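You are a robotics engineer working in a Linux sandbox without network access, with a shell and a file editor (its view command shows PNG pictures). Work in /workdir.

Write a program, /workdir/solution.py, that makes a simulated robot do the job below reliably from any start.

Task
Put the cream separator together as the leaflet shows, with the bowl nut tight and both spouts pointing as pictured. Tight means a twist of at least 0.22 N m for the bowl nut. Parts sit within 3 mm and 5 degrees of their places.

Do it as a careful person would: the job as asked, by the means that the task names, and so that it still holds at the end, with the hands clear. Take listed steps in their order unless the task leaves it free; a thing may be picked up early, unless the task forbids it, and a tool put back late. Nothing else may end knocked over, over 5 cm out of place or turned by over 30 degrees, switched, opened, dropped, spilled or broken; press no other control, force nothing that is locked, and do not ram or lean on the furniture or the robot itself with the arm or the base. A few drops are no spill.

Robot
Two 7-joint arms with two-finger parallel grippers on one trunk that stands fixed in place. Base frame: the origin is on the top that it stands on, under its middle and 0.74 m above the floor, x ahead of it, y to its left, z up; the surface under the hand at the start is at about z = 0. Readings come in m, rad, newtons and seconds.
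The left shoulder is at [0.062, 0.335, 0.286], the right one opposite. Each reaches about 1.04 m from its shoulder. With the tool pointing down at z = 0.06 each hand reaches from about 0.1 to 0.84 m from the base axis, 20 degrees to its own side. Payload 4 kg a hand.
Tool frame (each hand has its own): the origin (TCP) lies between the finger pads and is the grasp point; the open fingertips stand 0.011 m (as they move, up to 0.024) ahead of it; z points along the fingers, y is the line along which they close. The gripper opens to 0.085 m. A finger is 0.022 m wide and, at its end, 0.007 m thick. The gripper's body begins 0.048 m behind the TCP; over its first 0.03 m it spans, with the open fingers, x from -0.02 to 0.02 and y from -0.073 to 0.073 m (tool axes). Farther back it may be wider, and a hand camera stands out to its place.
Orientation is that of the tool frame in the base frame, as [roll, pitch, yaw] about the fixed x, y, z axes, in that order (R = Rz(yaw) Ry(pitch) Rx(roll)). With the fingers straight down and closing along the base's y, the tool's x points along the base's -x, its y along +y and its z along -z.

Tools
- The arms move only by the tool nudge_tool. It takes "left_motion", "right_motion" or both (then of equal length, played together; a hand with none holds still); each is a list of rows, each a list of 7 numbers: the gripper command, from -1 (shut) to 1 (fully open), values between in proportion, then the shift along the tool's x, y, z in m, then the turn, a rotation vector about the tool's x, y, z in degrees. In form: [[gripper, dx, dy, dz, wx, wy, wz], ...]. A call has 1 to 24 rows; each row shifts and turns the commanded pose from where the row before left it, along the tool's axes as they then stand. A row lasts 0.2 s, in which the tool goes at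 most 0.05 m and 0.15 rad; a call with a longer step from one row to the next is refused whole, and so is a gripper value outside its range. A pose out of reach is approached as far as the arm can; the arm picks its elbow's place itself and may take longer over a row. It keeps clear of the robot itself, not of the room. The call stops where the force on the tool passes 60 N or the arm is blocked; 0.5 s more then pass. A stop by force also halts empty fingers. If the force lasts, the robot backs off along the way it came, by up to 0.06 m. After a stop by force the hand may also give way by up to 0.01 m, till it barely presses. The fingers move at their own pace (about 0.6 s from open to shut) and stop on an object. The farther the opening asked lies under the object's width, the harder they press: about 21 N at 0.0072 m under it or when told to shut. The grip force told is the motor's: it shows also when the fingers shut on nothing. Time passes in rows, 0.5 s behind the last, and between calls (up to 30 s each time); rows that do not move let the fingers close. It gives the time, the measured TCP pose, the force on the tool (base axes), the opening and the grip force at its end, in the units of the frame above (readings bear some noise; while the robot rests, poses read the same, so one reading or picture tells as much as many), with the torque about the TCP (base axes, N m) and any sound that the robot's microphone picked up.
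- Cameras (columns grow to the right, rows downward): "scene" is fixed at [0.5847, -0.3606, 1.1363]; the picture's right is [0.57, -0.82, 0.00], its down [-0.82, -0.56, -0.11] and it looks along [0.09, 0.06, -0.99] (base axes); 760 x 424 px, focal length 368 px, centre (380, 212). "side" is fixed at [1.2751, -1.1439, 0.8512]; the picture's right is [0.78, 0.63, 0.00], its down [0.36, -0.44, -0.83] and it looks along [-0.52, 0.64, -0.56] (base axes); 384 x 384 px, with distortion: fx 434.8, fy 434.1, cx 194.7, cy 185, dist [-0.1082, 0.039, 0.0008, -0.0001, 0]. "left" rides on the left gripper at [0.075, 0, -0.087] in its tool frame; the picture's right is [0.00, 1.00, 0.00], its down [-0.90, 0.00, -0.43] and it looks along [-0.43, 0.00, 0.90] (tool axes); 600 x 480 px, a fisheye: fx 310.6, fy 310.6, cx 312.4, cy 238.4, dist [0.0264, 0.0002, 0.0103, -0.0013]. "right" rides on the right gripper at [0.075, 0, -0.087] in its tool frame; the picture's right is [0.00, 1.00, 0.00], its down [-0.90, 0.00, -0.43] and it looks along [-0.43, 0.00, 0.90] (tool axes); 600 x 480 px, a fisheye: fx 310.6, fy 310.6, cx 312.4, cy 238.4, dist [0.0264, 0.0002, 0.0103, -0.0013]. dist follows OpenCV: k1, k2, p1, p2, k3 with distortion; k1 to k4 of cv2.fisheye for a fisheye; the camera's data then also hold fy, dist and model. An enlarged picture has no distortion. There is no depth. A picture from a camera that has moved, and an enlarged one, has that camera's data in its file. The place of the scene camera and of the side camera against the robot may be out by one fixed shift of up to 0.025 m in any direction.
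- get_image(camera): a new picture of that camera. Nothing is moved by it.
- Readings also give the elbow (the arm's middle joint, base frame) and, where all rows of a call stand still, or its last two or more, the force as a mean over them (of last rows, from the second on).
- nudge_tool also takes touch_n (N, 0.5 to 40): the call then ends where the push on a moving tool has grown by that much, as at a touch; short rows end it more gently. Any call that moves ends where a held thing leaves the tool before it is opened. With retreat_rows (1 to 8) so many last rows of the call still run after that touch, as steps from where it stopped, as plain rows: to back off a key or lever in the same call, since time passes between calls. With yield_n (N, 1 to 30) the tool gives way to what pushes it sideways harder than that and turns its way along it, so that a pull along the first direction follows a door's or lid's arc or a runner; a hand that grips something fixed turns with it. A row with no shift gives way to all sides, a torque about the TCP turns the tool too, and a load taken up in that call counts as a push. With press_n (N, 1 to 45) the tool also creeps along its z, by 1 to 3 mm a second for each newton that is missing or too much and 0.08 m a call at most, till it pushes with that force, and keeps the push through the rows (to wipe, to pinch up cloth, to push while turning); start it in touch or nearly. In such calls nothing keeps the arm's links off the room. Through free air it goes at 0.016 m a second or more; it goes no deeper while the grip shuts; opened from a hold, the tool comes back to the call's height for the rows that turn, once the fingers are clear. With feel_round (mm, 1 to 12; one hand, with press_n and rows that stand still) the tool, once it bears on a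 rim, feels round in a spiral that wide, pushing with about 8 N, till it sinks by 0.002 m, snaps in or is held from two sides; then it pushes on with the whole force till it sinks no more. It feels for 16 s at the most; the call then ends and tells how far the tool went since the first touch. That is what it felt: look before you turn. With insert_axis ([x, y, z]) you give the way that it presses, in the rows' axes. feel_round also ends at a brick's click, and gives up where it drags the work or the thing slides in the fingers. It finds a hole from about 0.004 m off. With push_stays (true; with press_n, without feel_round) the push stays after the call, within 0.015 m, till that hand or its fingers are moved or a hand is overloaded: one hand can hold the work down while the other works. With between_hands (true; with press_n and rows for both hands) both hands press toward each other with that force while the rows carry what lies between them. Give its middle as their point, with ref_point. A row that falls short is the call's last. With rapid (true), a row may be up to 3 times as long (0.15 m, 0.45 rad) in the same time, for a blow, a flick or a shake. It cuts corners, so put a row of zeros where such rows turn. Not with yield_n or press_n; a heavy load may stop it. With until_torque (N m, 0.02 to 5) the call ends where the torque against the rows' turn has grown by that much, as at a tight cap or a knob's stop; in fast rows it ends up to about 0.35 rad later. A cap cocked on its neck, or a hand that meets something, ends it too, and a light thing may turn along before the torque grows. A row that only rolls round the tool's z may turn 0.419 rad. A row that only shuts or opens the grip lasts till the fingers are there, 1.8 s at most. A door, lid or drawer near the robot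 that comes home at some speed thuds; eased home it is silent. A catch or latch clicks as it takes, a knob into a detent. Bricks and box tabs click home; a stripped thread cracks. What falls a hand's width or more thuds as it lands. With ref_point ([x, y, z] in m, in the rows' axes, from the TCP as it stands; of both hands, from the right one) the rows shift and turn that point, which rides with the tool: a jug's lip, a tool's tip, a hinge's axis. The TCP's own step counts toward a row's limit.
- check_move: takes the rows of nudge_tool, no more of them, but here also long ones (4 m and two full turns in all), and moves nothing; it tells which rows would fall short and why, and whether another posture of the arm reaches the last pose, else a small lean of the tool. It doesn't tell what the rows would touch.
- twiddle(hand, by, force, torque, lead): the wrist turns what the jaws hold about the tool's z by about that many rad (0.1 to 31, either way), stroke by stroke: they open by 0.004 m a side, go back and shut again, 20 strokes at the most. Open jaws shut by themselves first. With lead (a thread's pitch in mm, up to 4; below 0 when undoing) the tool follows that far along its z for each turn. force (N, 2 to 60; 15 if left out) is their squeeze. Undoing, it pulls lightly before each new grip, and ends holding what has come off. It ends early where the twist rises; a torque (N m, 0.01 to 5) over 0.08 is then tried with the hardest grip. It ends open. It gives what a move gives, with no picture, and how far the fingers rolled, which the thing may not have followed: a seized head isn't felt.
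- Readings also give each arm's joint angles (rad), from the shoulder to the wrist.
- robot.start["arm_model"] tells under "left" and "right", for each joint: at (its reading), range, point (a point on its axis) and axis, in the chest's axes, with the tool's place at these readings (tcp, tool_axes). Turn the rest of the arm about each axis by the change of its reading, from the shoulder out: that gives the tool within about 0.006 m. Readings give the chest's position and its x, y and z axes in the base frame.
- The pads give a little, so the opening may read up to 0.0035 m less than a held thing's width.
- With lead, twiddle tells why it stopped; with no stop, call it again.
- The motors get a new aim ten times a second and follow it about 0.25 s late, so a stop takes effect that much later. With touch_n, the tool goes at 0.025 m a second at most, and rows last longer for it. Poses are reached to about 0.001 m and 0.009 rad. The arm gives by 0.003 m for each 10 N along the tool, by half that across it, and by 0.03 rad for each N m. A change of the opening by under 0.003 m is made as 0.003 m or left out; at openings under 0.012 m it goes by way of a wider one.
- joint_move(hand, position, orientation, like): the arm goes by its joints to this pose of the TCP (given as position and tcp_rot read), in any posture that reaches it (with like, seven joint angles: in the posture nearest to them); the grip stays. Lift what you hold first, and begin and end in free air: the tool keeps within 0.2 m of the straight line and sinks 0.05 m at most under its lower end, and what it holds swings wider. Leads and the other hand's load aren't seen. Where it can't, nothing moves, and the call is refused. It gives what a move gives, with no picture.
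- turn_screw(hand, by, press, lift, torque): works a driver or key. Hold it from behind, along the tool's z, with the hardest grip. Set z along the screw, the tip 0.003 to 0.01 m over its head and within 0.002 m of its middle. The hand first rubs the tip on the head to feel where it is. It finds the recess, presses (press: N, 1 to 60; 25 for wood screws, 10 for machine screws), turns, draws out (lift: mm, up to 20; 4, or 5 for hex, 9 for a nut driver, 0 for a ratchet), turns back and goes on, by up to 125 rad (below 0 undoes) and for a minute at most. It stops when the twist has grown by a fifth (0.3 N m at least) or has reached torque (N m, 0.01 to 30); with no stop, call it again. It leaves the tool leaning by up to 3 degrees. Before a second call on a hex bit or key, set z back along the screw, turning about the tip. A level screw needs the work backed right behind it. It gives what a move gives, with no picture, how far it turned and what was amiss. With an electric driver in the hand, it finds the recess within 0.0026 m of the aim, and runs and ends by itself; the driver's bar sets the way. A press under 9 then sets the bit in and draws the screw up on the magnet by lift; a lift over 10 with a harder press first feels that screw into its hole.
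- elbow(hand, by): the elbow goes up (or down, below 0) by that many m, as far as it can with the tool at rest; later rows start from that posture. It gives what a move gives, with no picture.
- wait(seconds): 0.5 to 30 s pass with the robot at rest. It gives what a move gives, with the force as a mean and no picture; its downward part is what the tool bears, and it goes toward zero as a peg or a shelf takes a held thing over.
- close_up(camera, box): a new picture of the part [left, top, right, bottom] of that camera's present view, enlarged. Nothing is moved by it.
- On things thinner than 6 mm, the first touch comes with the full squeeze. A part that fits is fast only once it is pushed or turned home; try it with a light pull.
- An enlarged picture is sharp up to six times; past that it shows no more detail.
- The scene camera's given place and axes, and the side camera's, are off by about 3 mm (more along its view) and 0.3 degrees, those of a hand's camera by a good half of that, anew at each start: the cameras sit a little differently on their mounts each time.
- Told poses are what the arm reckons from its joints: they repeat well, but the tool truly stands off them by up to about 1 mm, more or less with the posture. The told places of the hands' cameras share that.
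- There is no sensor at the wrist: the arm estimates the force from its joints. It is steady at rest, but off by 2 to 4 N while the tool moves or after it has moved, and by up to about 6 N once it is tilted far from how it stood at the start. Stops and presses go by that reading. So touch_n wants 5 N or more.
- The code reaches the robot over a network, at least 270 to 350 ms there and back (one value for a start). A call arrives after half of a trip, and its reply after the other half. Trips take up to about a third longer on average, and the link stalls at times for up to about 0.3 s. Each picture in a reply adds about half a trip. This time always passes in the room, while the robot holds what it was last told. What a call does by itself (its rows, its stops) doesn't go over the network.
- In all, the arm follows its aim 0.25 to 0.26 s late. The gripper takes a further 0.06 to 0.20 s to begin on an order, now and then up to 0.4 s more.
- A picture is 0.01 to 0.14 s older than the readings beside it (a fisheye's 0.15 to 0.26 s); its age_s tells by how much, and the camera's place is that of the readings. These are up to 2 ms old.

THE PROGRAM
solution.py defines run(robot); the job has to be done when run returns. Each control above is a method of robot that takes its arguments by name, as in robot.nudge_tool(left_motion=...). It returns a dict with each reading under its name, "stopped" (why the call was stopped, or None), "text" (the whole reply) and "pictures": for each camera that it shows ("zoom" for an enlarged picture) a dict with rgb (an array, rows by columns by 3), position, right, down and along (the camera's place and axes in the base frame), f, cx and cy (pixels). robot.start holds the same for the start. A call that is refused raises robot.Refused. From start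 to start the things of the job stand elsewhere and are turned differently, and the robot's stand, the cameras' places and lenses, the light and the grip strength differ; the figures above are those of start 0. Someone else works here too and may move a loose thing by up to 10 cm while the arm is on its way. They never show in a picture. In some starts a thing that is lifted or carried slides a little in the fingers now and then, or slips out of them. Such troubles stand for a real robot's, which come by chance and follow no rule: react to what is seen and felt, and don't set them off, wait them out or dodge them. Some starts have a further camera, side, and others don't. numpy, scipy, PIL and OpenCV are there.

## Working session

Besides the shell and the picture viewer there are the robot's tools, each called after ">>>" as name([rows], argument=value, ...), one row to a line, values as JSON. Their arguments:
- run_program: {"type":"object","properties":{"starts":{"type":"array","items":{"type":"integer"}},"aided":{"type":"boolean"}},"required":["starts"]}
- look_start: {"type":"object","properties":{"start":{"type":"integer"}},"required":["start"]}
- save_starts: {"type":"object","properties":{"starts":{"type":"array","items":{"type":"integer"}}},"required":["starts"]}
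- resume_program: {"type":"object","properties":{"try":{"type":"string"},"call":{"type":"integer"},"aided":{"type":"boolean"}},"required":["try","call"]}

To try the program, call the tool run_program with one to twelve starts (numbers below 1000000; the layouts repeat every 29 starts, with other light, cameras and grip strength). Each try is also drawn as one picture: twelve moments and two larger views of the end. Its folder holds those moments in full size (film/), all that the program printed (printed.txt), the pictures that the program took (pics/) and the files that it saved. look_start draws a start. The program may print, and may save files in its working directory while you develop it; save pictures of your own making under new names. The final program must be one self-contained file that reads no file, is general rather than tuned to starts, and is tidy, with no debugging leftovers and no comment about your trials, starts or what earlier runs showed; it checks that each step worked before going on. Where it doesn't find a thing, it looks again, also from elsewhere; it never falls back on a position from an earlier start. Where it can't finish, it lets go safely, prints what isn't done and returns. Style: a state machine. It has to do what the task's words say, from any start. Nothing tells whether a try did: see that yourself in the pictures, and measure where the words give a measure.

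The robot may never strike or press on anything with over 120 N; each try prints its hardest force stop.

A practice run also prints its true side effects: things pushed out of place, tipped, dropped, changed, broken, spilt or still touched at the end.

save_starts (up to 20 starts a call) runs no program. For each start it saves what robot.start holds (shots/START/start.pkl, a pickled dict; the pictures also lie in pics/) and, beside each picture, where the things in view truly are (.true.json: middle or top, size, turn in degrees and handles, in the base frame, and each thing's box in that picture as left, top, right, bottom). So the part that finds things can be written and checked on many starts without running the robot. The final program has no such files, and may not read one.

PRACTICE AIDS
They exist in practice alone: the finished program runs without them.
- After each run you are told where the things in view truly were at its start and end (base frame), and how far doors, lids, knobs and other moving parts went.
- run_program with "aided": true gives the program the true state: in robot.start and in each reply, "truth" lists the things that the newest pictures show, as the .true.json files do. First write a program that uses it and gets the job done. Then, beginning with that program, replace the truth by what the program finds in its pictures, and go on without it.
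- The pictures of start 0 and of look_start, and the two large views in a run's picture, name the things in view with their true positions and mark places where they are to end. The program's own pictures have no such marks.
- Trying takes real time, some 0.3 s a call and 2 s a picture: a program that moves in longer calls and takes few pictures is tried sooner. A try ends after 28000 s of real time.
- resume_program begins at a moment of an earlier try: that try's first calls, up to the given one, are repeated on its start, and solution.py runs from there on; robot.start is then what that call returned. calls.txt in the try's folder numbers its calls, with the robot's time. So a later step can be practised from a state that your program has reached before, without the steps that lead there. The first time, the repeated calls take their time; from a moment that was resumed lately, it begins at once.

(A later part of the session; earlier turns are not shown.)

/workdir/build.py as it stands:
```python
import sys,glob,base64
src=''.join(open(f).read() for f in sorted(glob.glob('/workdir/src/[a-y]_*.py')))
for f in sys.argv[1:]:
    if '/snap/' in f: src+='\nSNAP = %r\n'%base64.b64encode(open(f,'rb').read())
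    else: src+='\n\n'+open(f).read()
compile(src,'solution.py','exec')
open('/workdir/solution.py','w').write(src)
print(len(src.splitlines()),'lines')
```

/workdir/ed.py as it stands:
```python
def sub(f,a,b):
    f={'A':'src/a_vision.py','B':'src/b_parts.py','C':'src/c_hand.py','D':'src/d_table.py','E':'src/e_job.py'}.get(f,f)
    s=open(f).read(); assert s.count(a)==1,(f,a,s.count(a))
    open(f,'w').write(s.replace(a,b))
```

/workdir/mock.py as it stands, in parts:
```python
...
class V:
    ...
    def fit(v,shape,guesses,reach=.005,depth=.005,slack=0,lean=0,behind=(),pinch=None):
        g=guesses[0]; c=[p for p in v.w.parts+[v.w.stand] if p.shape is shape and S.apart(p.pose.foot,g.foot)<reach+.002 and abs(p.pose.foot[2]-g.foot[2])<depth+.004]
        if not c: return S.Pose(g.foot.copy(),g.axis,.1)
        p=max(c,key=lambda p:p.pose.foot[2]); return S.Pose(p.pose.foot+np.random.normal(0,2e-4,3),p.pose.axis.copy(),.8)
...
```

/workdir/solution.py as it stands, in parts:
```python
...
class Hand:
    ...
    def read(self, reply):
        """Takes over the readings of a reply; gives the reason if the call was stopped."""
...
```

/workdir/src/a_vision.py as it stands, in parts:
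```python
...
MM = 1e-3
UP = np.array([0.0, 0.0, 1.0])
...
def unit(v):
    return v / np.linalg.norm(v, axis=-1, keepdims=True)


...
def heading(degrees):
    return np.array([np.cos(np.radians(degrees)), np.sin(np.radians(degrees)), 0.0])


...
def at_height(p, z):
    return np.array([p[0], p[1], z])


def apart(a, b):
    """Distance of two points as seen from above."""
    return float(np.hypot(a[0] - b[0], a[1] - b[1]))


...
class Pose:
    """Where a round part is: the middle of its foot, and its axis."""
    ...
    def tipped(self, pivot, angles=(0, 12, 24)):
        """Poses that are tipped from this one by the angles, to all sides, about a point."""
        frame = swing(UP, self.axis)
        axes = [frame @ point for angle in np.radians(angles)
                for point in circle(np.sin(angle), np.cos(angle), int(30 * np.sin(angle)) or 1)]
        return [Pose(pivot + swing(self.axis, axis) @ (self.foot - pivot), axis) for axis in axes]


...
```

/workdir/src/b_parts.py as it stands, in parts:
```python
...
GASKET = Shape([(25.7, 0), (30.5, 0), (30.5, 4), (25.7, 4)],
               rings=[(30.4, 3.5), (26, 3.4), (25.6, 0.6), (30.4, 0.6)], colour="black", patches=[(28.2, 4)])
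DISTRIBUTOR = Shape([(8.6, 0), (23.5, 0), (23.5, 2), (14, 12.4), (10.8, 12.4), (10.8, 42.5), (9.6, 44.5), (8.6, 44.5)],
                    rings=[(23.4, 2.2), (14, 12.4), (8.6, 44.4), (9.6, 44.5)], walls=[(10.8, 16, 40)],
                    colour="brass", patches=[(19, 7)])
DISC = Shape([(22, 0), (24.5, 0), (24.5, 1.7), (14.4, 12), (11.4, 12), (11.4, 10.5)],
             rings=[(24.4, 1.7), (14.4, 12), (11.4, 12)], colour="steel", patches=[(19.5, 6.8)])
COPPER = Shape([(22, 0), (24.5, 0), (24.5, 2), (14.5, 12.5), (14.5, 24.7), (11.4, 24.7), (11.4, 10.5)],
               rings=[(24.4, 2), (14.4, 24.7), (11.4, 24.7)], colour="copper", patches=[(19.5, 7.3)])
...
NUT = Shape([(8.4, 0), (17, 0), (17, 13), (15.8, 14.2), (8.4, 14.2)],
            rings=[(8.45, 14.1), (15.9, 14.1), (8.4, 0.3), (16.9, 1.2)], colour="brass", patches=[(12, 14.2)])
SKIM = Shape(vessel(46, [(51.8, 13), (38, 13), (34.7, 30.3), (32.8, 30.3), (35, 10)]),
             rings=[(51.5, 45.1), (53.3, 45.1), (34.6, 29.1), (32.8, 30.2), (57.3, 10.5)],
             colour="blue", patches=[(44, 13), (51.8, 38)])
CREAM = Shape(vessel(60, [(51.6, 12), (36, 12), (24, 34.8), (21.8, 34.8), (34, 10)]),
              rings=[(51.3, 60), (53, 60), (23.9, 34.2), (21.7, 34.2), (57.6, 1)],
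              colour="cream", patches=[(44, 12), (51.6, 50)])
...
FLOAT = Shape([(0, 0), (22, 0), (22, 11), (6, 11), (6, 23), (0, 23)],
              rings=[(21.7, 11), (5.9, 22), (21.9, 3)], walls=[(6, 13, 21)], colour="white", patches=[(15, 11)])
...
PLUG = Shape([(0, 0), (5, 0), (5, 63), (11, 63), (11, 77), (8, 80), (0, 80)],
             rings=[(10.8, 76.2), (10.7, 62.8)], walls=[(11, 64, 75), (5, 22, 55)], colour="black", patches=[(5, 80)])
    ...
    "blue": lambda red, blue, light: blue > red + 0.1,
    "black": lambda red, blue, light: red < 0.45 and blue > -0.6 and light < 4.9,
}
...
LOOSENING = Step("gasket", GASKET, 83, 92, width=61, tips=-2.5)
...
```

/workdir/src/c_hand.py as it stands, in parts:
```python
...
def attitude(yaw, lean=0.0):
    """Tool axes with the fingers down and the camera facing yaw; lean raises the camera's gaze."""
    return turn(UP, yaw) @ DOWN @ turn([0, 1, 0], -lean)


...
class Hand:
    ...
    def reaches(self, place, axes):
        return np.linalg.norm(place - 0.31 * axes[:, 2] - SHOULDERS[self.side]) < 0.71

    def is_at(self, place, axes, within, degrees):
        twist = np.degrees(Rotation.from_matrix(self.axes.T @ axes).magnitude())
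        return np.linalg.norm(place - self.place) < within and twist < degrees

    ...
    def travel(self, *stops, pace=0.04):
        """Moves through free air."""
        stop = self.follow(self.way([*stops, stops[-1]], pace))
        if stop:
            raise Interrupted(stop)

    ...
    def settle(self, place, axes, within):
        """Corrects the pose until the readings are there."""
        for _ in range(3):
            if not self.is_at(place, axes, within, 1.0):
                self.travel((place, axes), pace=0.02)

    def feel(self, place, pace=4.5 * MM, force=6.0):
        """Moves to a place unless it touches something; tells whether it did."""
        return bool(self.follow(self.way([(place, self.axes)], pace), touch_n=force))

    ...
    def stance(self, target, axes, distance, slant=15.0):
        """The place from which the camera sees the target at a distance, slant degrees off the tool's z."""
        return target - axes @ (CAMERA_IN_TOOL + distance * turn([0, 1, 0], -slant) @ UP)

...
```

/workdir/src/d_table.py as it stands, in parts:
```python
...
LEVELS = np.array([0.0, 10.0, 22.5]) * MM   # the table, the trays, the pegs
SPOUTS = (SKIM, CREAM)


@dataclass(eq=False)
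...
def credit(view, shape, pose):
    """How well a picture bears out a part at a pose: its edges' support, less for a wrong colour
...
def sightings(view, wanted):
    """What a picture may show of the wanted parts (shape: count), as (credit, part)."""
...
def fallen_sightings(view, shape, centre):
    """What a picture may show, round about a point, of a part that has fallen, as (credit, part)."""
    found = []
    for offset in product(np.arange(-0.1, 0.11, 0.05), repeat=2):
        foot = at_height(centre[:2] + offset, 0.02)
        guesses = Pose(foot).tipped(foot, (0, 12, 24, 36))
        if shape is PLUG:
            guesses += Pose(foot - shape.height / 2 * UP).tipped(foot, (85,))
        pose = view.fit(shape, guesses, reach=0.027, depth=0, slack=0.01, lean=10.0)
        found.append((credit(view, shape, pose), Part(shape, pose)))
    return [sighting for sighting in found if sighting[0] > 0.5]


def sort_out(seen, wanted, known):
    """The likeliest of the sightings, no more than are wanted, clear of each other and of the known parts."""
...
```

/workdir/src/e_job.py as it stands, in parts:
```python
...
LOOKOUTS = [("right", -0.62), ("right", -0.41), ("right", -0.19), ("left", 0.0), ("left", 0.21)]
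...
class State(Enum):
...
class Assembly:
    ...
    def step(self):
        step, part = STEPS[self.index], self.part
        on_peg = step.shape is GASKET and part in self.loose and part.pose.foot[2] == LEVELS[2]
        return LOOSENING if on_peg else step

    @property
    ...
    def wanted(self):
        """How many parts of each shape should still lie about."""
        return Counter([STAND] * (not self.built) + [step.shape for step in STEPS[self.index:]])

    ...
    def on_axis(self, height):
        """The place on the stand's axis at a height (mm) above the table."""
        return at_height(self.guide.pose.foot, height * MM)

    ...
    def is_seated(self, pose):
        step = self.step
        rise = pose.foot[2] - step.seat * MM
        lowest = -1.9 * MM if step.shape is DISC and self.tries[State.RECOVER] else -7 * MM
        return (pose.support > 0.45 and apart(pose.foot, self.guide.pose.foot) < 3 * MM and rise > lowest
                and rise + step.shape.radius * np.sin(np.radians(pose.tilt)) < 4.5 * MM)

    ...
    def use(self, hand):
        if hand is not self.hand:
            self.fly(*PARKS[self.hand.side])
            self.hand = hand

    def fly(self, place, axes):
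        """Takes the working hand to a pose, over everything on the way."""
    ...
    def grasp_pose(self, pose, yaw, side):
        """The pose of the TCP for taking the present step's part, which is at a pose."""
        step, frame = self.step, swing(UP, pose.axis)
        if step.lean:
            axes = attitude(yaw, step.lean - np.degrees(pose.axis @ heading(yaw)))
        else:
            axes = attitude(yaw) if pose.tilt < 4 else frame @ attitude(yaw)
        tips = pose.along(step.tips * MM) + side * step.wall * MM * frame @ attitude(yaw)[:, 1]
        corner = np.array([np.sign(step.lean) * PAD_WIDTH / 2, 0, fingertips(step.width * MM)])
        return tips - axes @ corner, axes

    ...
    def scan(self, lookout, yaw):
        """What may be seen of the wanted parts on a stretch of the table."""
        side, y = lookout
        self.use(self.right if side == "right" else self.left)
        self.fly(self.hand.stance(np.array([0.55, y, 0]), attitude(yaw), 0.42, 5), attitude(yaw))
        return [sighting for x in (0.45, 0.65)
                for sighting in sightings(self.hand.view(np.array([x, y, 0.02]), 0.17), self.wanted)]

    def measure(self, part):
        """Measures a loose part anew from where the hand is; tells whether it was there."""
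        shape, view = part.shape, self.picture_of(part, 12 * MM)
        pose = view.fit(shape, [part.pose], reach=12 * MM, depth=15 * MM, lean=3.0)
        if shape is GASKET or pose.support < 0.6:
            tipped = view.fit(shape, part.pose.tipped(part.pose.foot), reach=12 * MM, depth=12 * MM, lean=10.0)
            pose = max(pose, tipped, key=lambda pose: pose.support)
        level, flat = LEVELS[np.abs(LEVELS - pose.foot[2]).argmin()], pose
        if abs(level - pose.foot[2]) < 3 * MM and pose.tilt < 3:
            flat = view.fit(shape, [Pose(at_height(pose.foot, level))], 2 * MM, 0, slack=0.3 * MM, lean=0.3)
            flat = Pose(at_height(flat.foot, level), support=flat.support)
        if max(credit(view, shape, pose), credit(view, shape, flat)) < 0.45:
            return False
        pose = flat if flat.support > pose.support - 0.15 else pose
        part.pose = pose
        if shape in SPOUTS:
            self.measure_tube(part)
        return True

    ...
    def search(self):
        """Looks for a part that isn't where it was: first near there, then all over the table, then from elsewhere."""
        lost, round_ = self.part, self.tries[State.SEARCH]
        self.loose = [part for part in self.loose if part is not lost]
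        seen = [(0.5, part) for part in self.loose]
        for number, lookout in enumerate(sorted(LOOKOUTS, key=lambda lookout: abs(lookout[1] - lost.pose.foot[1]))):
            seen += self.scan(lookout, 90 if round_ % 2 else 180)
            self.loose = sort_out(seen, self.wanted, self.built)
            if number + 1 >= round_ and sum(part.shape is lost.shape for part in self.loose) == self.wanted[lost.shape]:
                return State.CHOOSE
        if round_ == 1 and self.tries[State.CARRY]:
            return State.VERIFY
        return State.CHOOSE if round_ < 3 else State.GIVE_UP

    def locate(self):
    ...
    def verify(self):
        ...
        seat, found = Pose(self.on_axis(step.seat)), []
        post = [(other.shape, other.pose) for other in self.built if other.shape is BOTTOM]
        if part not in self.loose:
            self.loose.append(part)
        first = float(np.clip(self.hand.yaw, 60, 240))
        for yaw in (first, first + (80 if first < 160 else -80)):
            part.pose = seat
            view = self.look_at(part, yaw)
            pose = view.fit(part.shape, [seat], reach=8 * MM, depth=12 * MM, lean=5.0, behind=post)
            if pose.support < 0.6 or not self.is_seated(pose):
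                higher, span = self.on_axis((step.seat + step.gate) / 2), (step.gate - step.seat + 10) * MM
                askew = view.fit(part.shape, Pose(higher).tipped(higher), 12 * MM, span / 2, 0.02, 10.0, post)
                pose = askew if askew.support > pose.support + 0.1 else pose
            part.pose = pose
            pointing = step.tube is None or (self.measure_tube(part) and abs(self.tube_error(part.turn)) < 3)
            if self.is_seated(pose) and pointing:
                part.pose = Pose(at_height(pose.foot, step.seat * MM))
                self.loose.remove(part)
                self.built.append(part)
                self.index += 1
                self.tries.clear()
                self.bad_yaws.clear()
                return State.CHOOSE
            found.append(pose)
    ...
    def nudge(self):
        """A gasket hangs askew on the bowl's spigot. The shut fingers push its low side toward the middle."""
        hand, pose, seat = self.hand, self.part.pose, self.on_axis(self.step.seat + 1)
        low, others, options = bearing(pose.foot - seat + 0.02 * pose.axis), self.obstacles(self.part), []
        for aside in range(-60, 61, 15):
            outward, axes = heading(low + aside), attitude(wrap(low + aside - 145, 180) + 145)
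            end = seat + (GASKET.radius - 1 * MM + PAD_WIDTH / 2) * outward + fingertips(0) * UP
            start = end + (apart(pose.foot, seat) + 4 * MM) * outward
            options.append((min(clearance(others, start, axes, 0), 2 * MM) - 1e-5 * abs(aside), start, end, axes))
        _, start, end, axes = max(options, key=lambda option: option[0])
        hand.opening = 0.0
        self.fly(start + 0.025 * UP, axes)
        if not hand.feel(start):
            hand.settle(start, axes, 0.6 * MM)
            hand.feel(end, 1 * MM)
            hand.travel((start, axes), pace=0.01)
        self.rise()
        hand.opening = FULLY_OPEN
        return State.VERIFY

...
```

```bash
cd /workdir && cp -r src src_030 && cat > e1.py <<'EOF'
from ed import sub
sub('B','blue > -0.6 and light < 4.9','blue > -0.6 and light < 4.7')
sub('D','''        guesses = Pose(foot).tipped(foot, (0, 12, 24, 36))
        if shape is PLUG:
            guesses += Pose(foot - shape.height / 2 * UP).tipped(foot, (85,))
        pose = view.fit(shape, guesses, reach=0.027, depth=0, slack=0.01, lean=10.0)
''','''        pose = view.fit(shape, Pose(foot).tipped(foot, (0, 12, 24, 36)), reach=0.027, depth=0, slack=0.01, lean=10.0)
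''')
sub('E','''    def measure(self, part):
        """Measures a loose part anew''','''    def look_round(self, lost, yaw):
        """What may be seen of a part, standing or fallen, round about the place where it was last."""
        centre, axes = at_height(lost.pose.foot, 0.02), attitude(yaw)
        self.use(self.right if self.right.reaches(self.right.stance(centre, axes, 0.34, 5), axes) else self.left)
        self.fly(self.hand.stance(centre, axes, 0.34, 5), axes)
        view = self.hand.view(centre, 0.16)
        seen = sightings(view, {lost.shape: self.wanted[lost.shape]})
        return seen + fallen_sightings(view, lost.shape, centre) if lost.shape in TIPPY else seen

    def measure(self, part):
        """Measures a loose part anew''')
sub('E','''        seen = [(0.5, part) for part in self.loose]
        for number, lookout in enumerate(sorted(LOOKOUTS, key=lambda lookout: abs(lookout[1] - lost.pose.foot[1]))):
            seen += self.scan(lookout, 90 if round_ % 2 else 180)
            self.loose = sort_out(seen, self.wanted, self.built)
            if number + 1 >= round_ and sum(part.shape is lost.shape for part in self.loose) == self.wanted[lost.shape]:
                return State.CHOOSE
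        if round_ == 1 and self.tries[State.CARRY]:
            return State.VERIFY
        return State.CHOOSE if round_ < 3 else State.GIVE_UP
''','''        yaw = 135 if round_ % 2 else 200
        near = sort_out(self.look_round(lost, yaw), Counter([lost.shape]), self.built + self.loose)
        if near and round_ % 3:
            self.loose += near
            return State.CHOOSE
        seen = [(0.5, part) for part in self.loose + near]
        for number, lookout in enumerate(sorted(LOOKOUTS, key=lambda lookout: abs(lookout[1] - lost.pose.foot[1]))):
            seen += self.scan(lookout, 90 if round_ % 2 else 180)
            self.loose = sort_out(seen, self.wanted, self.built)
            if number + 1 >= round_ and sum(part.shape is lost.shape for part in self.loose) == self.wanted[lost.shape]:
                return State.CHOOSE
        if round_ == 1 and self.tries[State.CARRY]:
            return State.VERIFY
        return State.CHOOSE if round_ < 5 else State.GIVE_UP
''')
sub('D','SPOUTS = (SKIM, CREAM)\n','SPOUTS = (SKIM, CREAM)\nTIPPY = (GASKET, DISTRIBUTOR, DISC, COPPER, NUT, FLOAT)     # light parts, that may come to lie aslant\n')
EOF
python3 e1.py; sed -n 80,200p mock.py; grep -n "measure\b\|search\|fit measure GASKET" runs/029_start32/log.txt | head -40
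```

```text
        return w.reply('the twist at the wrist rose to the torque asked for' if dz<.005 else None)
    def joint_move(w,hand,position,orientation,like):
        w.h[hand].update(p=np.array(position),R=R.from_euler('xyz',orientation).as_matrix()); return w.reply()
class V:
    def __init__(v,w,c,r): v.w,v.c,v.r=w,c,r; w.t+=.8; w.calls+=1
    def fit(v,shape,guesses,reach=.005,depth=.005,slack=0,lean=0,behind=(),pinch=None):
        g=guesses[0]; c=[p for p in v.w.parts+[v.w.stand] if p.shape is shape and S.apart(p.pose.foot,g.foot)<reach+.002 and abs(p.pose.foot[2]-g.foot[2])<depth+.004]
        if not c: return S.Pose(g.foot.copy(),g.axis,.1)
        p=max(c,key=lambda p:p.pose.foot[2]); return S.Pose(p.pose.foot+np.random.normal(0,2e-4,3),p.pose.axis.copy(),.8)
    def square_turn(v,*a): return 3.,.8
def mt(v,part,spread=180):
    part.turn=S.wrap(next(p.turn for p in v.w.parts+[v.w.stand] if p.shape is part.shape)); return True
S.measure_turn=mt; S.credit=lambda v,s,p:p.support; S.solve_mount=lambda *a:np.zeros(6)
S.sightings=lambda v,wanted:[(.8,S.Part(p.shape,S.Pose(p.pose.foot.copy()+1e-5,support=.8),p.turn)) for p in v.w.parts+[v.w.stand] if wanted[p.shape] and S.apart(p.pose.foot,v.c)<v.r and p.pose.foot[2]<.03]
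S.Hand.view=lambda h,c,r:V(h.robot,c,r)
for st in S.State:
    if st is not S.State.END:
        def wrapit(n,f):
            def g(self):
                self.robot.log.append(n+str(self.index)); return f(self)
            return g
        setattr(S.Assembly,st.name.lower(),wrapit(st.name.lower(),getattr(S.Assembly,st.name.lower())))
if __name__=='__main__':
    tr=float(sys.argv[1])
    for seed in range(int(sys.argv[2]),int(sys.argv[3])):
        w=World(seed,tr); np.random.seed(seed)
        try: S.run(w)
        except Exception: traceback.print_exc(); print(w.log[-30:]); continue
        ok=[p.shape for p in w.placed]==[s.shape for s in S.STEPS]
        print(seed,ok,'t=%d calls=%d'%(w.t,w.calls),[l for l in w.log if ' ' in l][:14],[round(p.turn) for p in w.parts if p.shape in S.SPOUTS])
        if not ok or len(sys.argv)>4: print('   ',' '.join(w.log[-(500 if len(sys.argv)>4 else 60):]))
11:[23]   fit measure BOTTOM d [ 1.2 -0.5  0.6] at [ 496.1 -411.9   10.6] tilt 0.0 0.80
12:[23]   fit measure BOTTOM d [-0.1  0.   0.2] at [ 496.  -411.9   10.2] tilt 0.0 0.80
30:[43]   fit measure GASKET d [ 1.9 -0.3 -0.9] at [ 665.1 -333.8   21.6] tilt 0.7 0.85
31:[43]   fit measure GASKET d [ 1.9 -0.3 -0.9] at [ 665.1 -333.8   21.6] tilt 0.7 0.85
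32:[43]   fit measure GASKET d [-0.   0.2 -0.5] at [ 665.  -333.6   22. ] tilt 0.4 0.79
37:[52]   fit measure GASKET d [ -1.7  -8.6 -12.3] at [ 668.5 -345.2    9.7] tilt 13.2 0.47
38:[52]   fit measure GASKET d [ 1.5 -1.4 -0.5] at [ 671.8 -338.    21.5] tilt 18.0 0.71
45:[69] search(1) -> CHOOSE t=212 DISC 582,-489,22 DISC 665,-489,22 DISC 581,-567,22 DISC 666,-567,22 DISC 666,-645,22 DISC 581,-645,22 DISTRIBUTOR 495,-488,9 COPPER 580,-411,22 PLUG 495,-644,9 HOOD 496,-566,9 NUT 579,-332,10 CHAMBER 455,-8,0 FLOAT 665,-411,9 SKIM 654,-14,9
47:[75] search(1) -> CHOOSE t=249 DISC 580,-489,22 DISC 580,-567,23 DISC 665,-490,22 DISC 664,-568,23 NUT 579,-333,9 HOOD 495,-566,10 DISTRIBUTOR 495,-489,9 FLOAT 665,-412,9 COPPER 580,-411,22 GASKET 457,-15,22 SKIM 654,-15,9 DISC 666,-645,22 DISC 581,-645,22 PLUG 495,-644,9
49:[77]   fit measure GASKET d [ -3.1  -6.  -12.3] at [454.8 -21.7  10.2] tilt 1.1 0.44
50:[77]   fit measure GASKET d [-3.6 -3.  -5.9] at [454.3 -18.6  16.7] tilt 2.6 0.35
51:[77]   fit measure GASKET d [-0.1 -0.2  0.1] at [454.7 -21.9  10.1] tilt 0.1 0.38
53:[86] search(1) -> CHOOSE t=316 DISC 582,-489,22 DISC 665,-489,22 DISC 666,-567,22 DISC 581,-567,22 DISC 581,-645,22 DISC 666,-645,22 DISTRIBUTOR 495,-488,9 COPPER 580,-411,22 PLUG 495,-644,9 NUT 579,-332,10 HOOD 496,-566,9 FLOAT 665,-411,9 CHAMBER 455,-9,0 GASKET 666,-333,22 SKIM 654,-14,9
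55:[88]   fit measure GASKET d [ 0.4 -2.4 -3.2] at [ 666.5 -336.1   19.6] tilt 1.1 0.39
56:[88]   fit measure GASKET d [ 5.4 -3.9 -0.7] at [ 671.5 -337.6   22.1] tilt 22.1 0.80
```

```bash
cd /workdir && cat > e2.py <<'EOF'
from ed import sub
sub('E','''        if round_ == 1 and self.tries[State.CARRY]:
''','''        if self.tries[State.CARRY] and not self.tries[State.VERIFY]:
''')
sub('E','''        on_peg = step.shape is GASKET and part in self.loose and part.pose.foot[2] == LEVELS[2]
        return LOOSENING if on_peg else step
''','''        if step.shape is GASKET and part in self.loose:
            return LOOSENING if abs(part.pose.foot[2] - LEVELS[2]) < 2 * MM and part.pose.tilt < 5 else step
        return step
''')
sub('E','''attitude(yaw, step.lean - np.degrees(pose.axis @ heading(yaw)))''','''attitude(yaw, step.lean - np.clip(np.degrees(pose.axis @ heading(yaw)), -12, 12))''')
sub('E','''            pose = view.fit(part.shape, [seat], reach=8 * MM, depth=12 * MM, lean=5.0, behind=post)
            if pose.support < 0.6 or not self.is_seated(pose):
                higher, span = self.on_axis((step.seat + step.gate) / 2), (step.gate - step.seat + 10) * MM
                askew = view.fit(part.shape, Pose(higher).tipped(higher), 12 * MM, span / 2, 0.02, 10.0, post)
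                pose = askew if askew.support > pose.support + 0.1 else pose
''','''            pose = view.fit(part.shape, [seat], reach=8 * MM, depth=12 * MM, lean=5.0, behind=post)
            pose.support = credit(view, part.shape, pose)
            if pose.support < 0.6 or not self.is_seated(pose):
                higher, span = self.on_axis((step.seat + step.gate) / 2), (step.gate - step.seat + 10) * MM
                askew = view.fit(part.shape, Pose(higher).tipped(higher, TIPPINGS), 12 * MM, span / 2, 0.02, 10.0, post)
                askew.support = credit(view, part.shape, askew)
                pose = askew if askew.support > pose.support + 0.1 else pose
''')
sub('D','Pose(foot).tipped(foot, (0, 12, 24, 36))','Pose(foot).tipped(foot, TIPPINGS)')
sub('D','SPOUTS = (SKIM, CREAM)\n','TIPPINGS = (0, 12, 24, 36)                  # degrees by which a fallen part may lean\nSPOUTS = (SKIM, CREAM)\n')
sub('E','''            start = end + (apart(pose.foot, seat) + 4 * MM) * outward
''','''            start = end + (apart(pose.foot, seat) + 4 * MM) * outward - 1.5 * MM * UP
''')
sub('E','''            hand.settle(start, axes, 0.6 * MM)
            hand.feel(end, 1 * MM)
            hand.travel((start, axes), pace=0.01)
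''','''            hand.settle(start, axes, 0.6 * MM)
        if hand.is_at(start, axes, 2.5 * MM, 3):
            hand.feel(end, 1 * MM)
            hand.travel((hand.place + 3 * MM * unit(start - end) + 0.012 * UP, axes), pace=0.006)
''')
EOF
python3 e2.py; sed -i 's/^S.Hand.view=/S.fallen_sightings=lambda *a:[]\nS.Hand.view=/' mock.py; python3 mock.py 0 0 2; python3 mock.py 1 0 14 | cut -c1-260
```

```text
The separator is assembled.
0 True t=903 calls=380 [] [306, 56]
The separator is assembled.
1 True t=903 calls=379 [] [306, 56]
['verify0', 'locate0', 'approach0', 'pick0', 'carry0', 'align0', 'insert0', 'jam BOTTOM', 'release0', 'verify0', 'choose1', 'locate1', 'approach1', 'loosen1', 'locate1', 'approach1', 'pick1', 'carry1', 'align1', 'insert1', 'jam GASKET', 'slip GASKET', 'recover
['prepare0', 'survey0', 'calibrate0', 'force stop', 'recover0', 'calibrate0', 'choose0', 'locate0', 'approach0', 'moved BOTTOM', 'locate0', 'search0']
['prepare0', 'survey0', 'calibrate0', 'choose0', 'locate0', 'approach0', 'moved BOTTOM', 'moved BOTTOM', 'locate0', 'search0']
['prepare0', 'force stop', 'recover0', 'prepare0', 'survey0', 'calibrate0', 'choose0', 'locate0', 'approach0', 'pick0', 'carry0', 'align0', 'insert0', 'jam BOTTOM', 'release0', 'verify0', 'choose1', 'locate1', 'approach1', 'loosen1', 'locate1', 'approach1', 'p
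['insert1', 'jam GASKET', 'carry1', 'align1', 'insert1', 'jam GASKET', 'set_down1', 'choose1', 'locate1', 'approach1', 'pick1', 'carry1', 'align1', 'insert1', 'jam GASKET', 'carry1', 'align1', 'insert1', 'slip GASKET', 'recover1', 'verify1', 'force stop', 'rec
['prepare0', 'survey0', 'calibrate0', 'force stop', 'recover0', 'calibrate0', 'choose0', 'locate0', 'approach0', 'force stop', 'recover0', 'choose0', 'locate0', 'approach0', 'pick0', 'carry0', 'slip BOTTOM', 'recover0', 'search0']
['pick5', 'carry5', 'align5', 'insert5', 'jam DISC', 'jam DISC', 'carry5', 'align5', 'insert5', 'jam DISC', 'release5', 'verify5', 'choose6', 'locate6', 'approach6', 'pick6', 'carry6', 'align6', 'insert6', 'slip DISC', 'recover6', 'verify6', 'choose7', 'locate
Not done: gasket, distributor, cone disc 1, cone disc 2, cone disc 3, cone disc 4, cone disc 5, cone disc 6, top disc, hood, bowl nut, skim milk spout, cream spout, float chamber, float, tank, plug
7 False t=363 calls=184 ['jam BOTTOM', 'slip BOTTOM', 'askew BOTTOM', 'jam BOTTOM', 'slip BOTTOM', 'jam GASKET', 'force stop', 'slip GASKET', 'askew GASKET', 'force stop', 'force stop', 'moved NUT', 'moved NUT'] [143, -90]
    slip BOTTOM askew BOTTOM recover0 verify0 locate0 approach0 pick0 carry0 align0 insert0 jam BOTTOM slip BOTTOM recover0 verify0 choose1 locate1 approach1 loosen1 locate1 approach1 pick1 carry1 align1 insert1 jam GASKET carry1 align1 insert1 force stop carr
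['prepare0', 'survey0', 'calibrate0', 'force stop', 'recover0', 'calibrate0', 'choose0', 'locate0', 'approach0', 'pick0', 'carry0', 'align0', 'insert0', 'jam BOTTOM', 'slip BOTTOM', 'recover0', 'verify0', 'choose1', 'locate1', 'approach1', 'loosen1', 'locate1'
['prepare0', 'force stop', 'survey0', 'calibrate0', 'choose0', 'locate0', 'approach0', 'pick0', 'carry0', 'slip BOTTOM', 'recover0', 'search0', 'force stop', 'recover0', 'search0']
['prepare0', 'survey0', 'calibrate0', 'choose0', 'locate0', 'approach0', 'pick0', 'carry0', 'align0', 'insert0', 'slip BOTTOM', 'recover0', 'verify0', 'choose1', 'locate1', 'approach1', 'loosen1', 'locate1', 'approach1', 'pick1', 'slip GASKET', 'recover1', 'se
['prepare0', 'survey0', 'calibrate0', 'choose0', 'locate0', 'approach0', 'force stop', 'recover0', 'choose0', 'locate0', 'approach0', 'moved BOTTOM', 'locate0', 'search0']
['align0', 'insert0', 'slip BOTTOM', 'askew BOTTOM', 'recover0', 'verify0', 'force stop', 'recover0', 'verify0', 'locate0', 'approach0', 'pick0', 'carry0', 'align0', 'insert0', 'jam BOTTOM', 'jam BOTTOM', 'release0', 'verify0', 'choose1', 'locate1', 'approach1
['prepare0', 'survey0', 'calibrate0', 'force stop', 'recover0', 'calibrate0', 'choose0', 'locate0', 'approach0', 'pick0', 'carry0', 'align0', 'insert0', 'slip BOTTOM', 'recover0', 'verify0', 'choose1', 'locate1', 'approach1', 'moved GASKET', 'locate1', 'searchTraceback (most recent call last):
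  File "/workdir/mock.py", line 107, in <module>
    try: S.run(w)
         ~~~~~^^^
  File "sol", line 1470, in run
  File "sol", line 879, in run
  File "/workdir/mock.py", line 100, in g
    self.robot.log.append(n+str(self.index)); return f(self)
                                                     ~^^^^^^
  File "sol", line 1197, in search
  File "sol", line 1066, in look_round
  File "/workdir/mock.py", line 93, in <lambda>
    S.sightings=lambda v,wanted:[(.8,S.Part(p.shape,S.Pose(p.pose.foot.copy()+1e-5,support=.8),p.turn)) for p in v.w.parts+[v.w.stand] if wanted[p.shape] and S.apart(p.pose.foot,v.c)<v.r and p.pose.foot[2]<.03]
                                                                                                                                          ~~~~~~^^^^^^^^^
KeyError: <sol.Shape object at 0x7f62cb777890>
Traceback (most recent call last):
  File "/workdir/mock.py", line 107, in <module>
    try: S.run(w)
         ~~~~~^^^
  File "sol", line 1470, in run
  File "sol", line 879, in run
  File "/workdir/mock.py", line 100, in g
    self.robot.log.append(n+str(self.index)); return f(self)
                                                     ~^^^^^^
  File "sol", line 1197, in search
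  File "sol", line 1066, in look_round
  File "/workdir/mock.py", line 93, in <lambda>
    S.sightings=lambda v,wanted:[(.8,S.Part(p.shape,S.Pose(p.pose.foot.copy()+1e-5,support=.8),p.turn)) for p in v.w.parts+[v.w.stand] if wanted[p.shape] and S.apart(p.pose.foot,v.c)<v.r and p.pose.foot[2]<.03]
                                                                                                                                          ~~~~~~^^^^^^^^^
KeyError: <sol.Shape object at 0x7f62c1dc8050>
Traceback (most recent call last):
  File "/workdir/mock.py", line 107, in <module>
    try: S.run(w)
         ~~~~~^^^
  File "sol", line 1470, in run
  File "sol", line 879, in run
  File "/workdir/mock.py", line 100, in g
    self.robot.log.append(n+str(self.index)); return f(self)
                                                     ~^^^^^^
  File "sol", line 1197, in search
  File "sol", line 1066, in look_round
  File "/workdir/mock.py", line 93, in <lambda>
    S.sightings=lambda v,wanted:[(.8,S.Part(p.shape,S.Pose(p.pose.foot.copy()+1e-5,support=.8),p.turn)) for p in v.w.parts+[v.w.stand] if wanted[p.shape] and S.apart(p.pose.foot,v.c)<v.r and p.pose.foot[2]<.03]
                                                                                                                                          ~~~~~~^^^^^^^^^
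KeyError: <sol.Shape object at 0x7f62c1dc8050>
Traceback (most recent call last):
  File "/workdir/mock.py", line 107, in <module>
    try: S.run(w)
         ~~~~~^^^
  File "sol", line 1470, in run
  File "sol", line 879, in run
  File "/workdir/mock.py", line 100, in g
    self.robot.log.append(n+str(self.index)); return f(self)
                                                     ~^^^^^^
  File "sol", line 1197, in search
  File "sol", line 1066, in look_round
  File "/workdir/mock.py", line 93, in <lambda>
    S.sightings=lambda v,wanted:[(.8,S.Part(p.shape,S.Pose(p.pose.foot.copy()+1e-5,support=.8),p.turn)) for p in v.w.parts+[v.w.stand] if wanted[p.shape] and S.apart(p.pose.foot,v.c)<v.r and p.pose.foot[2]<.03]
                                                                                                                                          ~~~~~~^^^^^^^^^
KeyError: <sol.Shape object at 0x7f62cb777890>
Traceback (most recent call last):
  File "/workdir/mock.py", line 107, in <module>
    try: S.run(w)
         ~~~~~^^^
  File "sol", line 1470, in run
  File "sol", line 879, in run
  File "/workdir/mock.py", line 100, in g
    self.robot.log.append(n+str(self.index)); return f(self)
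                                                     ~^^^^^^
  File "sol", line 1197, in search
  File "sol", line 1066, in look_round
  File "/workdir/mock.py", line 93, in <lambda>
    S.sightings=lambda v,wanted:[(.8,S.Part(p.shape,S.Pose(p.pose.foot.copy()+1e-5,support=.8),p.turn)) for p in v.w.parts+[v.w.stand] if wanted[p.shape] and S.apart(p.pose.foot,v.c)<v.r and p.pose.foot[2]<.03]
                                                                                                                                          ~~~~~~^^^^^^^^^
KeyError: <sol.Shape object at 0x7f62cb777890>
Traceback (most recent call last):
  File "/workdir/mock.py", line 107, in <module>
    try: S.run(w)
         ~~~~~^^^
  File "sol", line 1470, in run
  File "sol", line 879, in run
  File "/workdir/mock.py", line 100, in g
    self.robot.log.append(n+str(self.index)); return f(self)
                                                     ~^^^^^^
  File "sol", line 1197, in search
  File "sol", line 1066, in look_round
  File "/workdir/mock.py", line 93, in <lambda>
    S.sightings=lambda v,wanted:[(.8,S.Part(p.shape,S.Pose(p.pose.foot.copy()+1e-5,support=.8),p.turn)) for p in v.w.parts+[v.w.stand] if wanted[p.shape] and S.apart(p.pose.foot,v.c)<v.r and p.pose.foot[2]<.03]
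                                                                                                                                          ~~~~~~^^^^^^^^^
KeyError: <sol.Shape object at 0x7f62c1dc8050>
Traceback (most recent call last):
  File "/workdir/mock.py", line 107, in <module>
    try: S.run(w)
         ~~~~~^^^
  File "sol", line 1470, in run
  File "sol", line 879, in run
  File "/workdir/mock.py", line 100, in g
    self.robot.log.append(n+str(self.index)); return f(self)
                                                     ~^^^^^^
  File "sol", line 1197, in search
  File "sol", line 1066, in look_round
  File "/workdir/mock.py", line 93, in <lambda>
    S.sightings=lambda v,wanted:[(.8,S.Part(p.shape,S.Pose(p.pose.foot.copy()+1e-5,support=.8),p.turn)) for p in v.w.parts+[v.w.stand] if wanted[p.shape] and S.apart(p.pose.foot,v.c)<v.r and p.pose.foot[2]<.03]
                                                                                                                                          ~~~~~~^^^^^^^^^
KeyError: <sol.Shape object at 0x7f62cb777890>
Traceback (most recent call last):
  File "/workdir/mock.py", line 107, in <module>
    try: S.run(w)
         ~~~~~^^^
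  File "sol", line 1470, in run
  File "sol", line 879, in run
  File "/workdir/mock.py", line 100, in g
    self.robot.log.append(n+str(self.index)); return f(self)
                                                     ~^^^^^^
  File "sol", line 1197, in search
  File "sol", line 1066, in look_round
  File "/workdir/mock.py", line 93, in <lambda>
    S.sightings=lambda v,wanted:[(.8,S.Part(p.shape,S.Pose(p.pose.foot.copy()+1e-5,support=.8),p.turn)) for p in v.w.parts+[v.w.stand] if wanted[p.shape] and S.apart(p.pose.foot,v.c)<v.r and p.pose.foot[2]<.03]
                                                                                                                                          ~~~~~~^^^^^^^^^
KeyError: <sol.Shape object at 0x7f62cb777890>
Traceback (most recent call last):
  File "/workdir/mock.py", line 107, in <module>
    try: S.run(w)
         ~~~~~^^^
  File "sol", line 1470, in run
  File "sol", line 879, in run
  File "/workdir/mock.py", line 100, in g
    self.robot.log.append(n+str(self.index)); return f(self)
                                                     ~^^^^^^
  File "sol", line 1197, in search
  File "sol", line 1066, in look_round
  File "/workdir/mock.py", line 93, in <lambda>
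    S.sightings=lambda v,wanted:[(.8,S.Part(p.shape,S.Pose(p.pose.foot.copy()+1e-5,support=.8),p.turn)) for p in v.w.parts+[v.w.stand] if wanted[p.shape] and S.apart(p.pose.foot,v.c)<v.r and p.pose.foot[2]<.03]
                                                                                                                                          ~~~~~~^^^^^^^^^
KeyError: <sol.Shape object at 0x7f62c1dc8050>
Traceback (most recent call last):
  File "/workdir/mock.py", line 107, in <module>
    try: S.run(w)
         ~~~~~^^^
  File "sol", line 1470, in run
  File "sol", line 879, in run
  File "/workdir/mock.py", line 100, in g
    self.robot.log.append(n+str(self.index)); return f(self)
                                                     ~^^^^^^
  File "sol", line 1197, in search
  File "sol", line 1066, in look_round
  File "/workdir/mock.py", line 93, in <lambda>
    S.sightings=lambda v,wanted:[(.8,S.Part(p.shape,S.Pose(p.pose.foot.copy()+1e-5,support=.8),p.turn)) for p in v.w.parts+[v.w.stand] if wanted[p.shape] and S.apart(p.pose.foot,v.c)<v.r and p.pose.foot[2]<.03]
                                                                                                                                          ~~~~~~^^^^^^^^^
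KeyError: <sol.Shape object at 0x7f62cb777890>
Traceback (most recent call last):
  File "/workdir/mock.py", line 107, in <module>
    try: S.run(w)
         ~~~~~^^^
  File "sol", line 1470, in run
  File "sol", line 879, in run
  File "/workdir/mock.py", line 100, in g
    self.robot.log.append(n+str(self.index)); return f(self)
                                                     ~^^^^^^
  File "sol", line 1197, in search
  File "sol", line 1066, in look_round
  File "/workdir/mock.py", line 93, in <lambda>
    S.sightings=lambda v,wanted:[(.8,S.Part(p.shape,S.Pose(p.pose.foot.copy()+1e-5,support=.8),p.turn)) for p in v.w.parts+[v.w.stand] if wanted[p.shape] and S.apart(p.pose.foot,v.c)<v.r and p.pose.foot[2]<.03]
                                                                                                                                          ~~~~~~^^^^^^^^^
KeyError: <sol.Shape object at 0x7f62c1dc8050>
Traceback (most recent call last):
  File "/workdir/mock.py", line 107, in <module>
    try: S.run(w)
         ~~~~~^^^
  File "sol", line 1470, in run
  File "sol", line 879, in run
  File "/workdir/mock.py", line 100, in g
    self.robot.log.append(n+str(self.index)); return f(self)
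                                                     ~^^^^^^
  File "sol", line 1197, in search
  File "sol", line 1066, in look_round
  File "/workdir/mock.py", line 93, in <lambda>
    S.sightings=lambda v,wanted:[(.8,S.Part(p.shape,S.Pose(p.pose.foot.copy()+1e-5,support=.8),p.turn)) for p in v.w.parts+[v.w.stand] if wanted[p.shape] and S.apart(p.pose.foot,v.c)<v.r and p.pose.foot[2]<.03]
                                                                                                                                          ~~~~~~^^^^^^^^^
KeyError: <sol.Shape object at 0x7f62cb777890>
Traceback (most recent call last):
  File "/workdir/mock.py", line 107, in <module>
    try: S.run(w)
         ~~~~~^^^
  File "sol", line 1470, in run
  File "sol", line 879, in run
  File "/workdir/mock.py", line 100, in g
    self.robot.log.append(n+str(self.index)); return f(self)
                                                     ~^^^^^^
  File "sol", line 1197, in search
  File "sol", line 1066, in look_round
  File "/workdir/mock.py", line 93, in <lambda>
    S.sightings=lambda v,wanted:[(.8,S.Part(p.shape,S.Pose(p.pose.foot.copy()+1e-5,support=.8),p.turn)) for p in v.w.parts+[v.w.stand] if wanted[p.shape] and S.apart(p.pose.foot,v.c)<v.r and p.pose.foot[2]<.03]
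                                                                                                                                          ~~~~~~^^^^^^^^^
KeyError: <sol.Shape object at 0x7f62cb777890>
```

```bash
cd /workdir && grep -B3 -A3 -h "left the fingers" runs/0*/log.txt | cut -c1-200 | head -60; grep -il "drop" runs/02[5-9]*/printed.txt | head; ls runs/029_start32
```

```text
[83]   fit approach CREAM d [-0.3  0.6 -1. ] at [642.3 191.2  11.3] tilt 0.2 0.80
[83] approach(13) -> PICK t=190
[85]   STOP nudge_tool stopped in row 5 (left hand): the held thing left the tool; the commanded pose is now the measured one
[85] pick(13) INTERRUPTED the part left the fingers [643.4 243.7 108.7] w 0.0 [ 0.2  0.8  0.1  1.2 -0.1  1.1 -0.1]
[87] recover(13) -> SEARCH t=197
[90] search(13) -> CHOOSE t=200 TANK 463,175,10 CREAM 639,198,12 PLUG 500,-636,9 FLOAT 682,-412,9 CHAMBER 438,-5,0
[90] choose(13) -> LOCATE t=200
--
[38] carry(0) -> READ_SOCKET t=100
[39]   STOP nudge_tool stopped in row 10 (right hand): the held thing left the tool; the commanded pose is now the measured one
[39]   TEXT nudge_tool tion: [0.0001, -0.0, 0.2858] chest axes: [[1.0, 0.0, 0.0], [0.0, 1.0, 0.0], [0.0, 0.0, 1.0]] heard: thud stopped in row 10 (right hand): the held thing left the
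[39] read_socket(0) INTERRUPTED the part left the fingers [ 504.2 -414.7  260.9] w 0.0 [ 0.   0.4  0.3  1.5 -0.1  1.2  0.3]
[41] recover(0) -> SEARCH t=106
[44] search(0) -> CHOOSE t=109 DISTRIBUTOR 502,-492,10 DISC 587,-494,22 DISC 672,-497,22 BOTTOM 507,-415,9 COPPER 589,-416,22 GASKET 676,-342,22 NUT 593,-336,0 DISC 585,-572,22 FLOAT 674,-419,9 TANK 4
[44] choose(0) -> LOCATE t=109
--
[55]   fit approach GASKET d [-0.2 -0.7  0.7] at [ 671.5 -338.7   22.2] tilt 18.3 0.91
[55] approach(1) -> PICK t=155
[57]   STOP nudge_tool stopped in row 5 (right hand): the held thing left the tool; the commanded pose is now the measured one
[57] pick(1) INTERRUPTED the part left the fingers [ 642.2 -334.6   83.8] w 0.0 [-0.8  1.  -0.6  1.6 -0.7  0.6  2.1]
[59] recover(1) -> SEARCH t=162
[69] search(1) -> CHOOSE t=212 DISC 582,-489,22 DISC 665,-489,22 DISC 581,-567,22 DISC 666,-567,22 DISC 666,-645,22 DISC 581,-645,22 DISTRIBUTOR 495,-488,9 COPPER 580,-411,22 PLUG 495,-644,9 HOOD 496,
[69] choose(1) -> SEARCH t=212
calls.txt
film
film.png
log.txt
ov
pics
printed.txt
solution.py
```

```bash
cd /workdir && sed -i 's/if wanted\[p.shape\] and/if wanted.get(p.shape) and/' mock.py; python3 mock.py 1 0 14 2>&1 | grep -v "^The sep" | cut -c1-200 | head -40
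```

```text
0 True t=1725 calls=878 ['force stop', 'jam BOTTOM', 'askew BOTTOM', 'moved NUT', 'jam BOTTOM', 'jam BOTTOM', 'slip BOTTOM', 'askew BOTTOM', 'jam BOTTOM', 'jam GASKET', 'slip GASKET', 'moved DISTRIBUT
1 True t=1757 calls=883 ['force stop', 'moved BOTTOM', 'slip BOTTOM', 'moved GASKET', 'slip GASKET', 'jam DISTRIBUTOR', 'askew DISTRIBUTOR', 'jam DISTRIBUTOR', 'jam DISTRIBUTOR', 'jam DISTRIBUTOR', 'f
Not done: gasket, distributor, cone disc 1, cone disc 2, cone disc 3, cone disc 4, cone disc 5, cone disc 6, top disc, hood, bowl nut, skim milk spout, cream spout, float chamber, float, tank, plug
2 False t=430 calls=217 ['moved BOTTOM', 'moved BOTTOM', 'askew BOTTOM', 'askew BOTTOM', 'slip BOTTOM', 'askew BOTTOM', 'moved NUT', 'slip GASKET', 'askew GASKET', 'moved NUT', 'moved SKIM'] [143, -90
    carry0 align0 insert0 release0 askew BOTTOM verify0 locate0 approach0 pick0 carry0 align0 insert0 slip BOTTOM askew BOTTOM recover0 verify0 locate0 approach0 moved NUT pick0 carry0 align0 insert0 
Not done: gasket, distributor, cone disc 1, cone disc 2, cone disc 3, cone disc 4, cone disc 5, cone disc 6, top disc, hood, bowl nut, skim milk spout, cream spout, float chamber, float, tank, plug
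3 False t=345 calls=178 ['force stop', 'jam BOTTOM', 'slip GASKET', 'jam GASKET', 'force stop', 'slip GASKET', 'askew GASKET', 'moved NUT', 'moved NUT', 'force stop'] [143, -90]
    approach0 pick0 carry0 align0 insert0 jam BOTTOM release0 verify0 choose1 locate1 approach1 loosen1 locate1 approach1 pick1 slip GASKET recover1 search1 choose1 locate1 approach1 pick1 carry1 alig
Not done: cone disc 3, cone disc 4, cone disc 5, cone disc 6, top disc, hood, bowl nut, skim milk spout, cream spout, float chamber, float, tank, plug
4 False t=811 calls=447 ['jam BOTTOM', 'force stop', 'force stop', 'jam GASKET', 'jam GASKET', 'jam GASKET', 'slip GASKET', 'force stop', 'moved DISTRIBUTOR', 'force stop', 'moved DISTRIBUTOR', 'jam D
    insert5 release5 askew DISC verify5 locate5 approach5 pick5 carry5 align5 insert5 release5 askew DISC verify5 force stop recover5 verify5 locate5 approach5 pick5 carry5 align5 insert5 force stop r
Not done: cream spout, float chamber, float, tank, plug
5 False t=1586 calls=787 ['force stop', 'force stop', 'slip BOTTOM', 'slip GASKET', 'slip GASKET', 'jam GASKET', 'jam DISTRIBUTOR', 'jam DISTRIBUTOR', 'jam DISTRIBUTOR', 'jam DISTRIBUTOR', 'force stop
    pick13 carry13 align13 insert13 jam CREAM carry13 align13 insert13 release13 askew CREAM verify13 locate13 approach13 moved CHAMBER pick13 carry13 slip CREAM recover13 search13 choose13 locate13 a
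6 True t=2145 calls=1122 ['force stop', 'force stop', 'jam DISTRIBUTOR', 'slip DISTRIBUTOR', 'askew DISTRIBUTOR', 'force stop', 'jam DISTRIBUTOR', 'jam DISTRIBUTOR', 'jam DISTRIBUTOR', 'force stop', '
Not done: gasket, distributor, cone disc 1, cone disc 2, cone disc 3, cone disc 4, cone disc 5, cone disc 6, top disc, hood, bowl nut, skim milk spout, cream spout, float chamber, float, tank, plug
7 False t=363 calls=184 ['jam BOTTOM', 'slip BOTTOM', 'askew BOTTOM', 'jam BOTTOM', 'slip BOTTOM', 'jam GASKET', 'force stop', 'slip GASKET', 'askew GASKET', 'force stop', 'force stop', 'moved NUT', '
    slip BOTTOM askew BOTTOM recover0 verify0 locate0 approach0 pick0 carry0 align0 insert0 jam BOTTOM slip BOTTOM recover0 verify0 choose1 locate1 approach1 loosen1 locate1 approach1 pick1 carry1 ali
Not done: gasket, distributor, cone disc 1, cone disc 2, cone disc 3, cone disc 4, cone disc 5, cone disc 6, top disc, hood, bowl nut, skim milk spout, cream spout, float chamber, float, tank, plug
8 False t=329 calls=164 ['force stop', 'jam BOTTOM', 'slip BOTTOM', 'slip GASKET', 'askew GASKET', 'moved NUT', 'moved NUT', 'moved NUT', 'force stop'] [143, -90]
    survey0 calibrate0 force stop recover0 calibrate0 choose0 locate0 approach0 pick0 carry0 align0 insert0 jam BOTTOM slip BOTTOM recover0 verify0 choose1 locate1 approach1 loosen1 locate1 approach1 
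9 True t=1834 calls=952 ['force stop', 'slip BOTTOM', 'force stop', 'jam BOTTOM', 'askew BOTTOM', 'slip BOTTOM', 'jam GASKET', 'slip GASKET', 'jam DISTRIBUTOR', 'slip DISC', 'force stop', 'force stop'
10 True t=1708 calls=854 ['slip BOTTOM', 'slip GASKET', 'moved DISTRIBUTOR', 'moved DISTRIBUTOR', 'jam DISTRIBUTOR', 'jam DISTRIBUTOR', 'jam DISTRIBUTOR', 'force stop', 'slip DISC', 'force stop', 'jam
Not done: bowl bottom, gasket, distributor, cone disc 1, cone disc 2, cone disc 3, cone disc 4, cone disc 5, cone disc 6, top disc, hood, bowl nut, skim milk spout, cream spout, float chamber, float, 
11 False t=280 calls=139 ['force stop', 'moved BOTTOM', 'moved BOTTOM', 'jam BOTTOM', 'jam BOTTOM', 'askew BOTTOM', 'moved NUT', 'moved NUT', 'moved NUT', 'jam BOTTOM', 'askew BOTTOM', 'jam BOTTOM', '
    locate0 approach0 moved BOTTOM locate0 search0 choose0 locate0 approach0 moved BOTTOM pick0 locate0 search0 choose0 locate0 approach0 pick0 carry0 align0 insert0 jam BOTTOM jam BOTTOM release0 ask
Not done: cream spout, float chamber, float, tank, plug
12 False t=1799 calls=908 ['force stop', 'slip BOTTOM', 'askew BOTTOM', 'force stop', 'jam BOTTOM', 'jam BOTTOM', 'slip GASKET', 'moved GASKET', 'slip DISC', 'slip DISC', 'force stop', 'slip DISC', 'j
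    release12 verify12 choose13 locate13 approach13 moved CREAM locate13 search13 choose13 locate13 approach13 moved CREAM locate13 search13 choose13 locate13 approach13 pick13 carry13 set_down13 choo
Not done: gasket, distributor, cone disc 1, cone disc 2, cone disc 3, cone disc 4, cone disc 5, cone disc 6, top disc, hood, bowl nut, skim milk spout, cream spout, float chamber, float, tank, plug
13 False t=377 calls=194 ['force stop', 'slip BOTTOM', 'moved GASKET', 'slip GASKET', 'slip GASKET', 'jam GASKET', 'jam GASKET', 'askew GASKET', 'force stop', 'moved NUT', 'moved NUT', 'force stop'] [
    moved GASKET locate1 search1 choose1 locate1 approach1 pick1 carry1 slip GASKET recover1 search1 choose1 locate1 approach1 pick1 carry1 slip GASKET recover1 search1 choose1 locate1 approach1 pick1
```

```bash
cd /workdir && python3 build.py x/debug.py && python3 -c "import ast;ast.parse(open('solution.py').read())" && wc -l solution.py
```

```text
1555 lines
1555 solution.py
```

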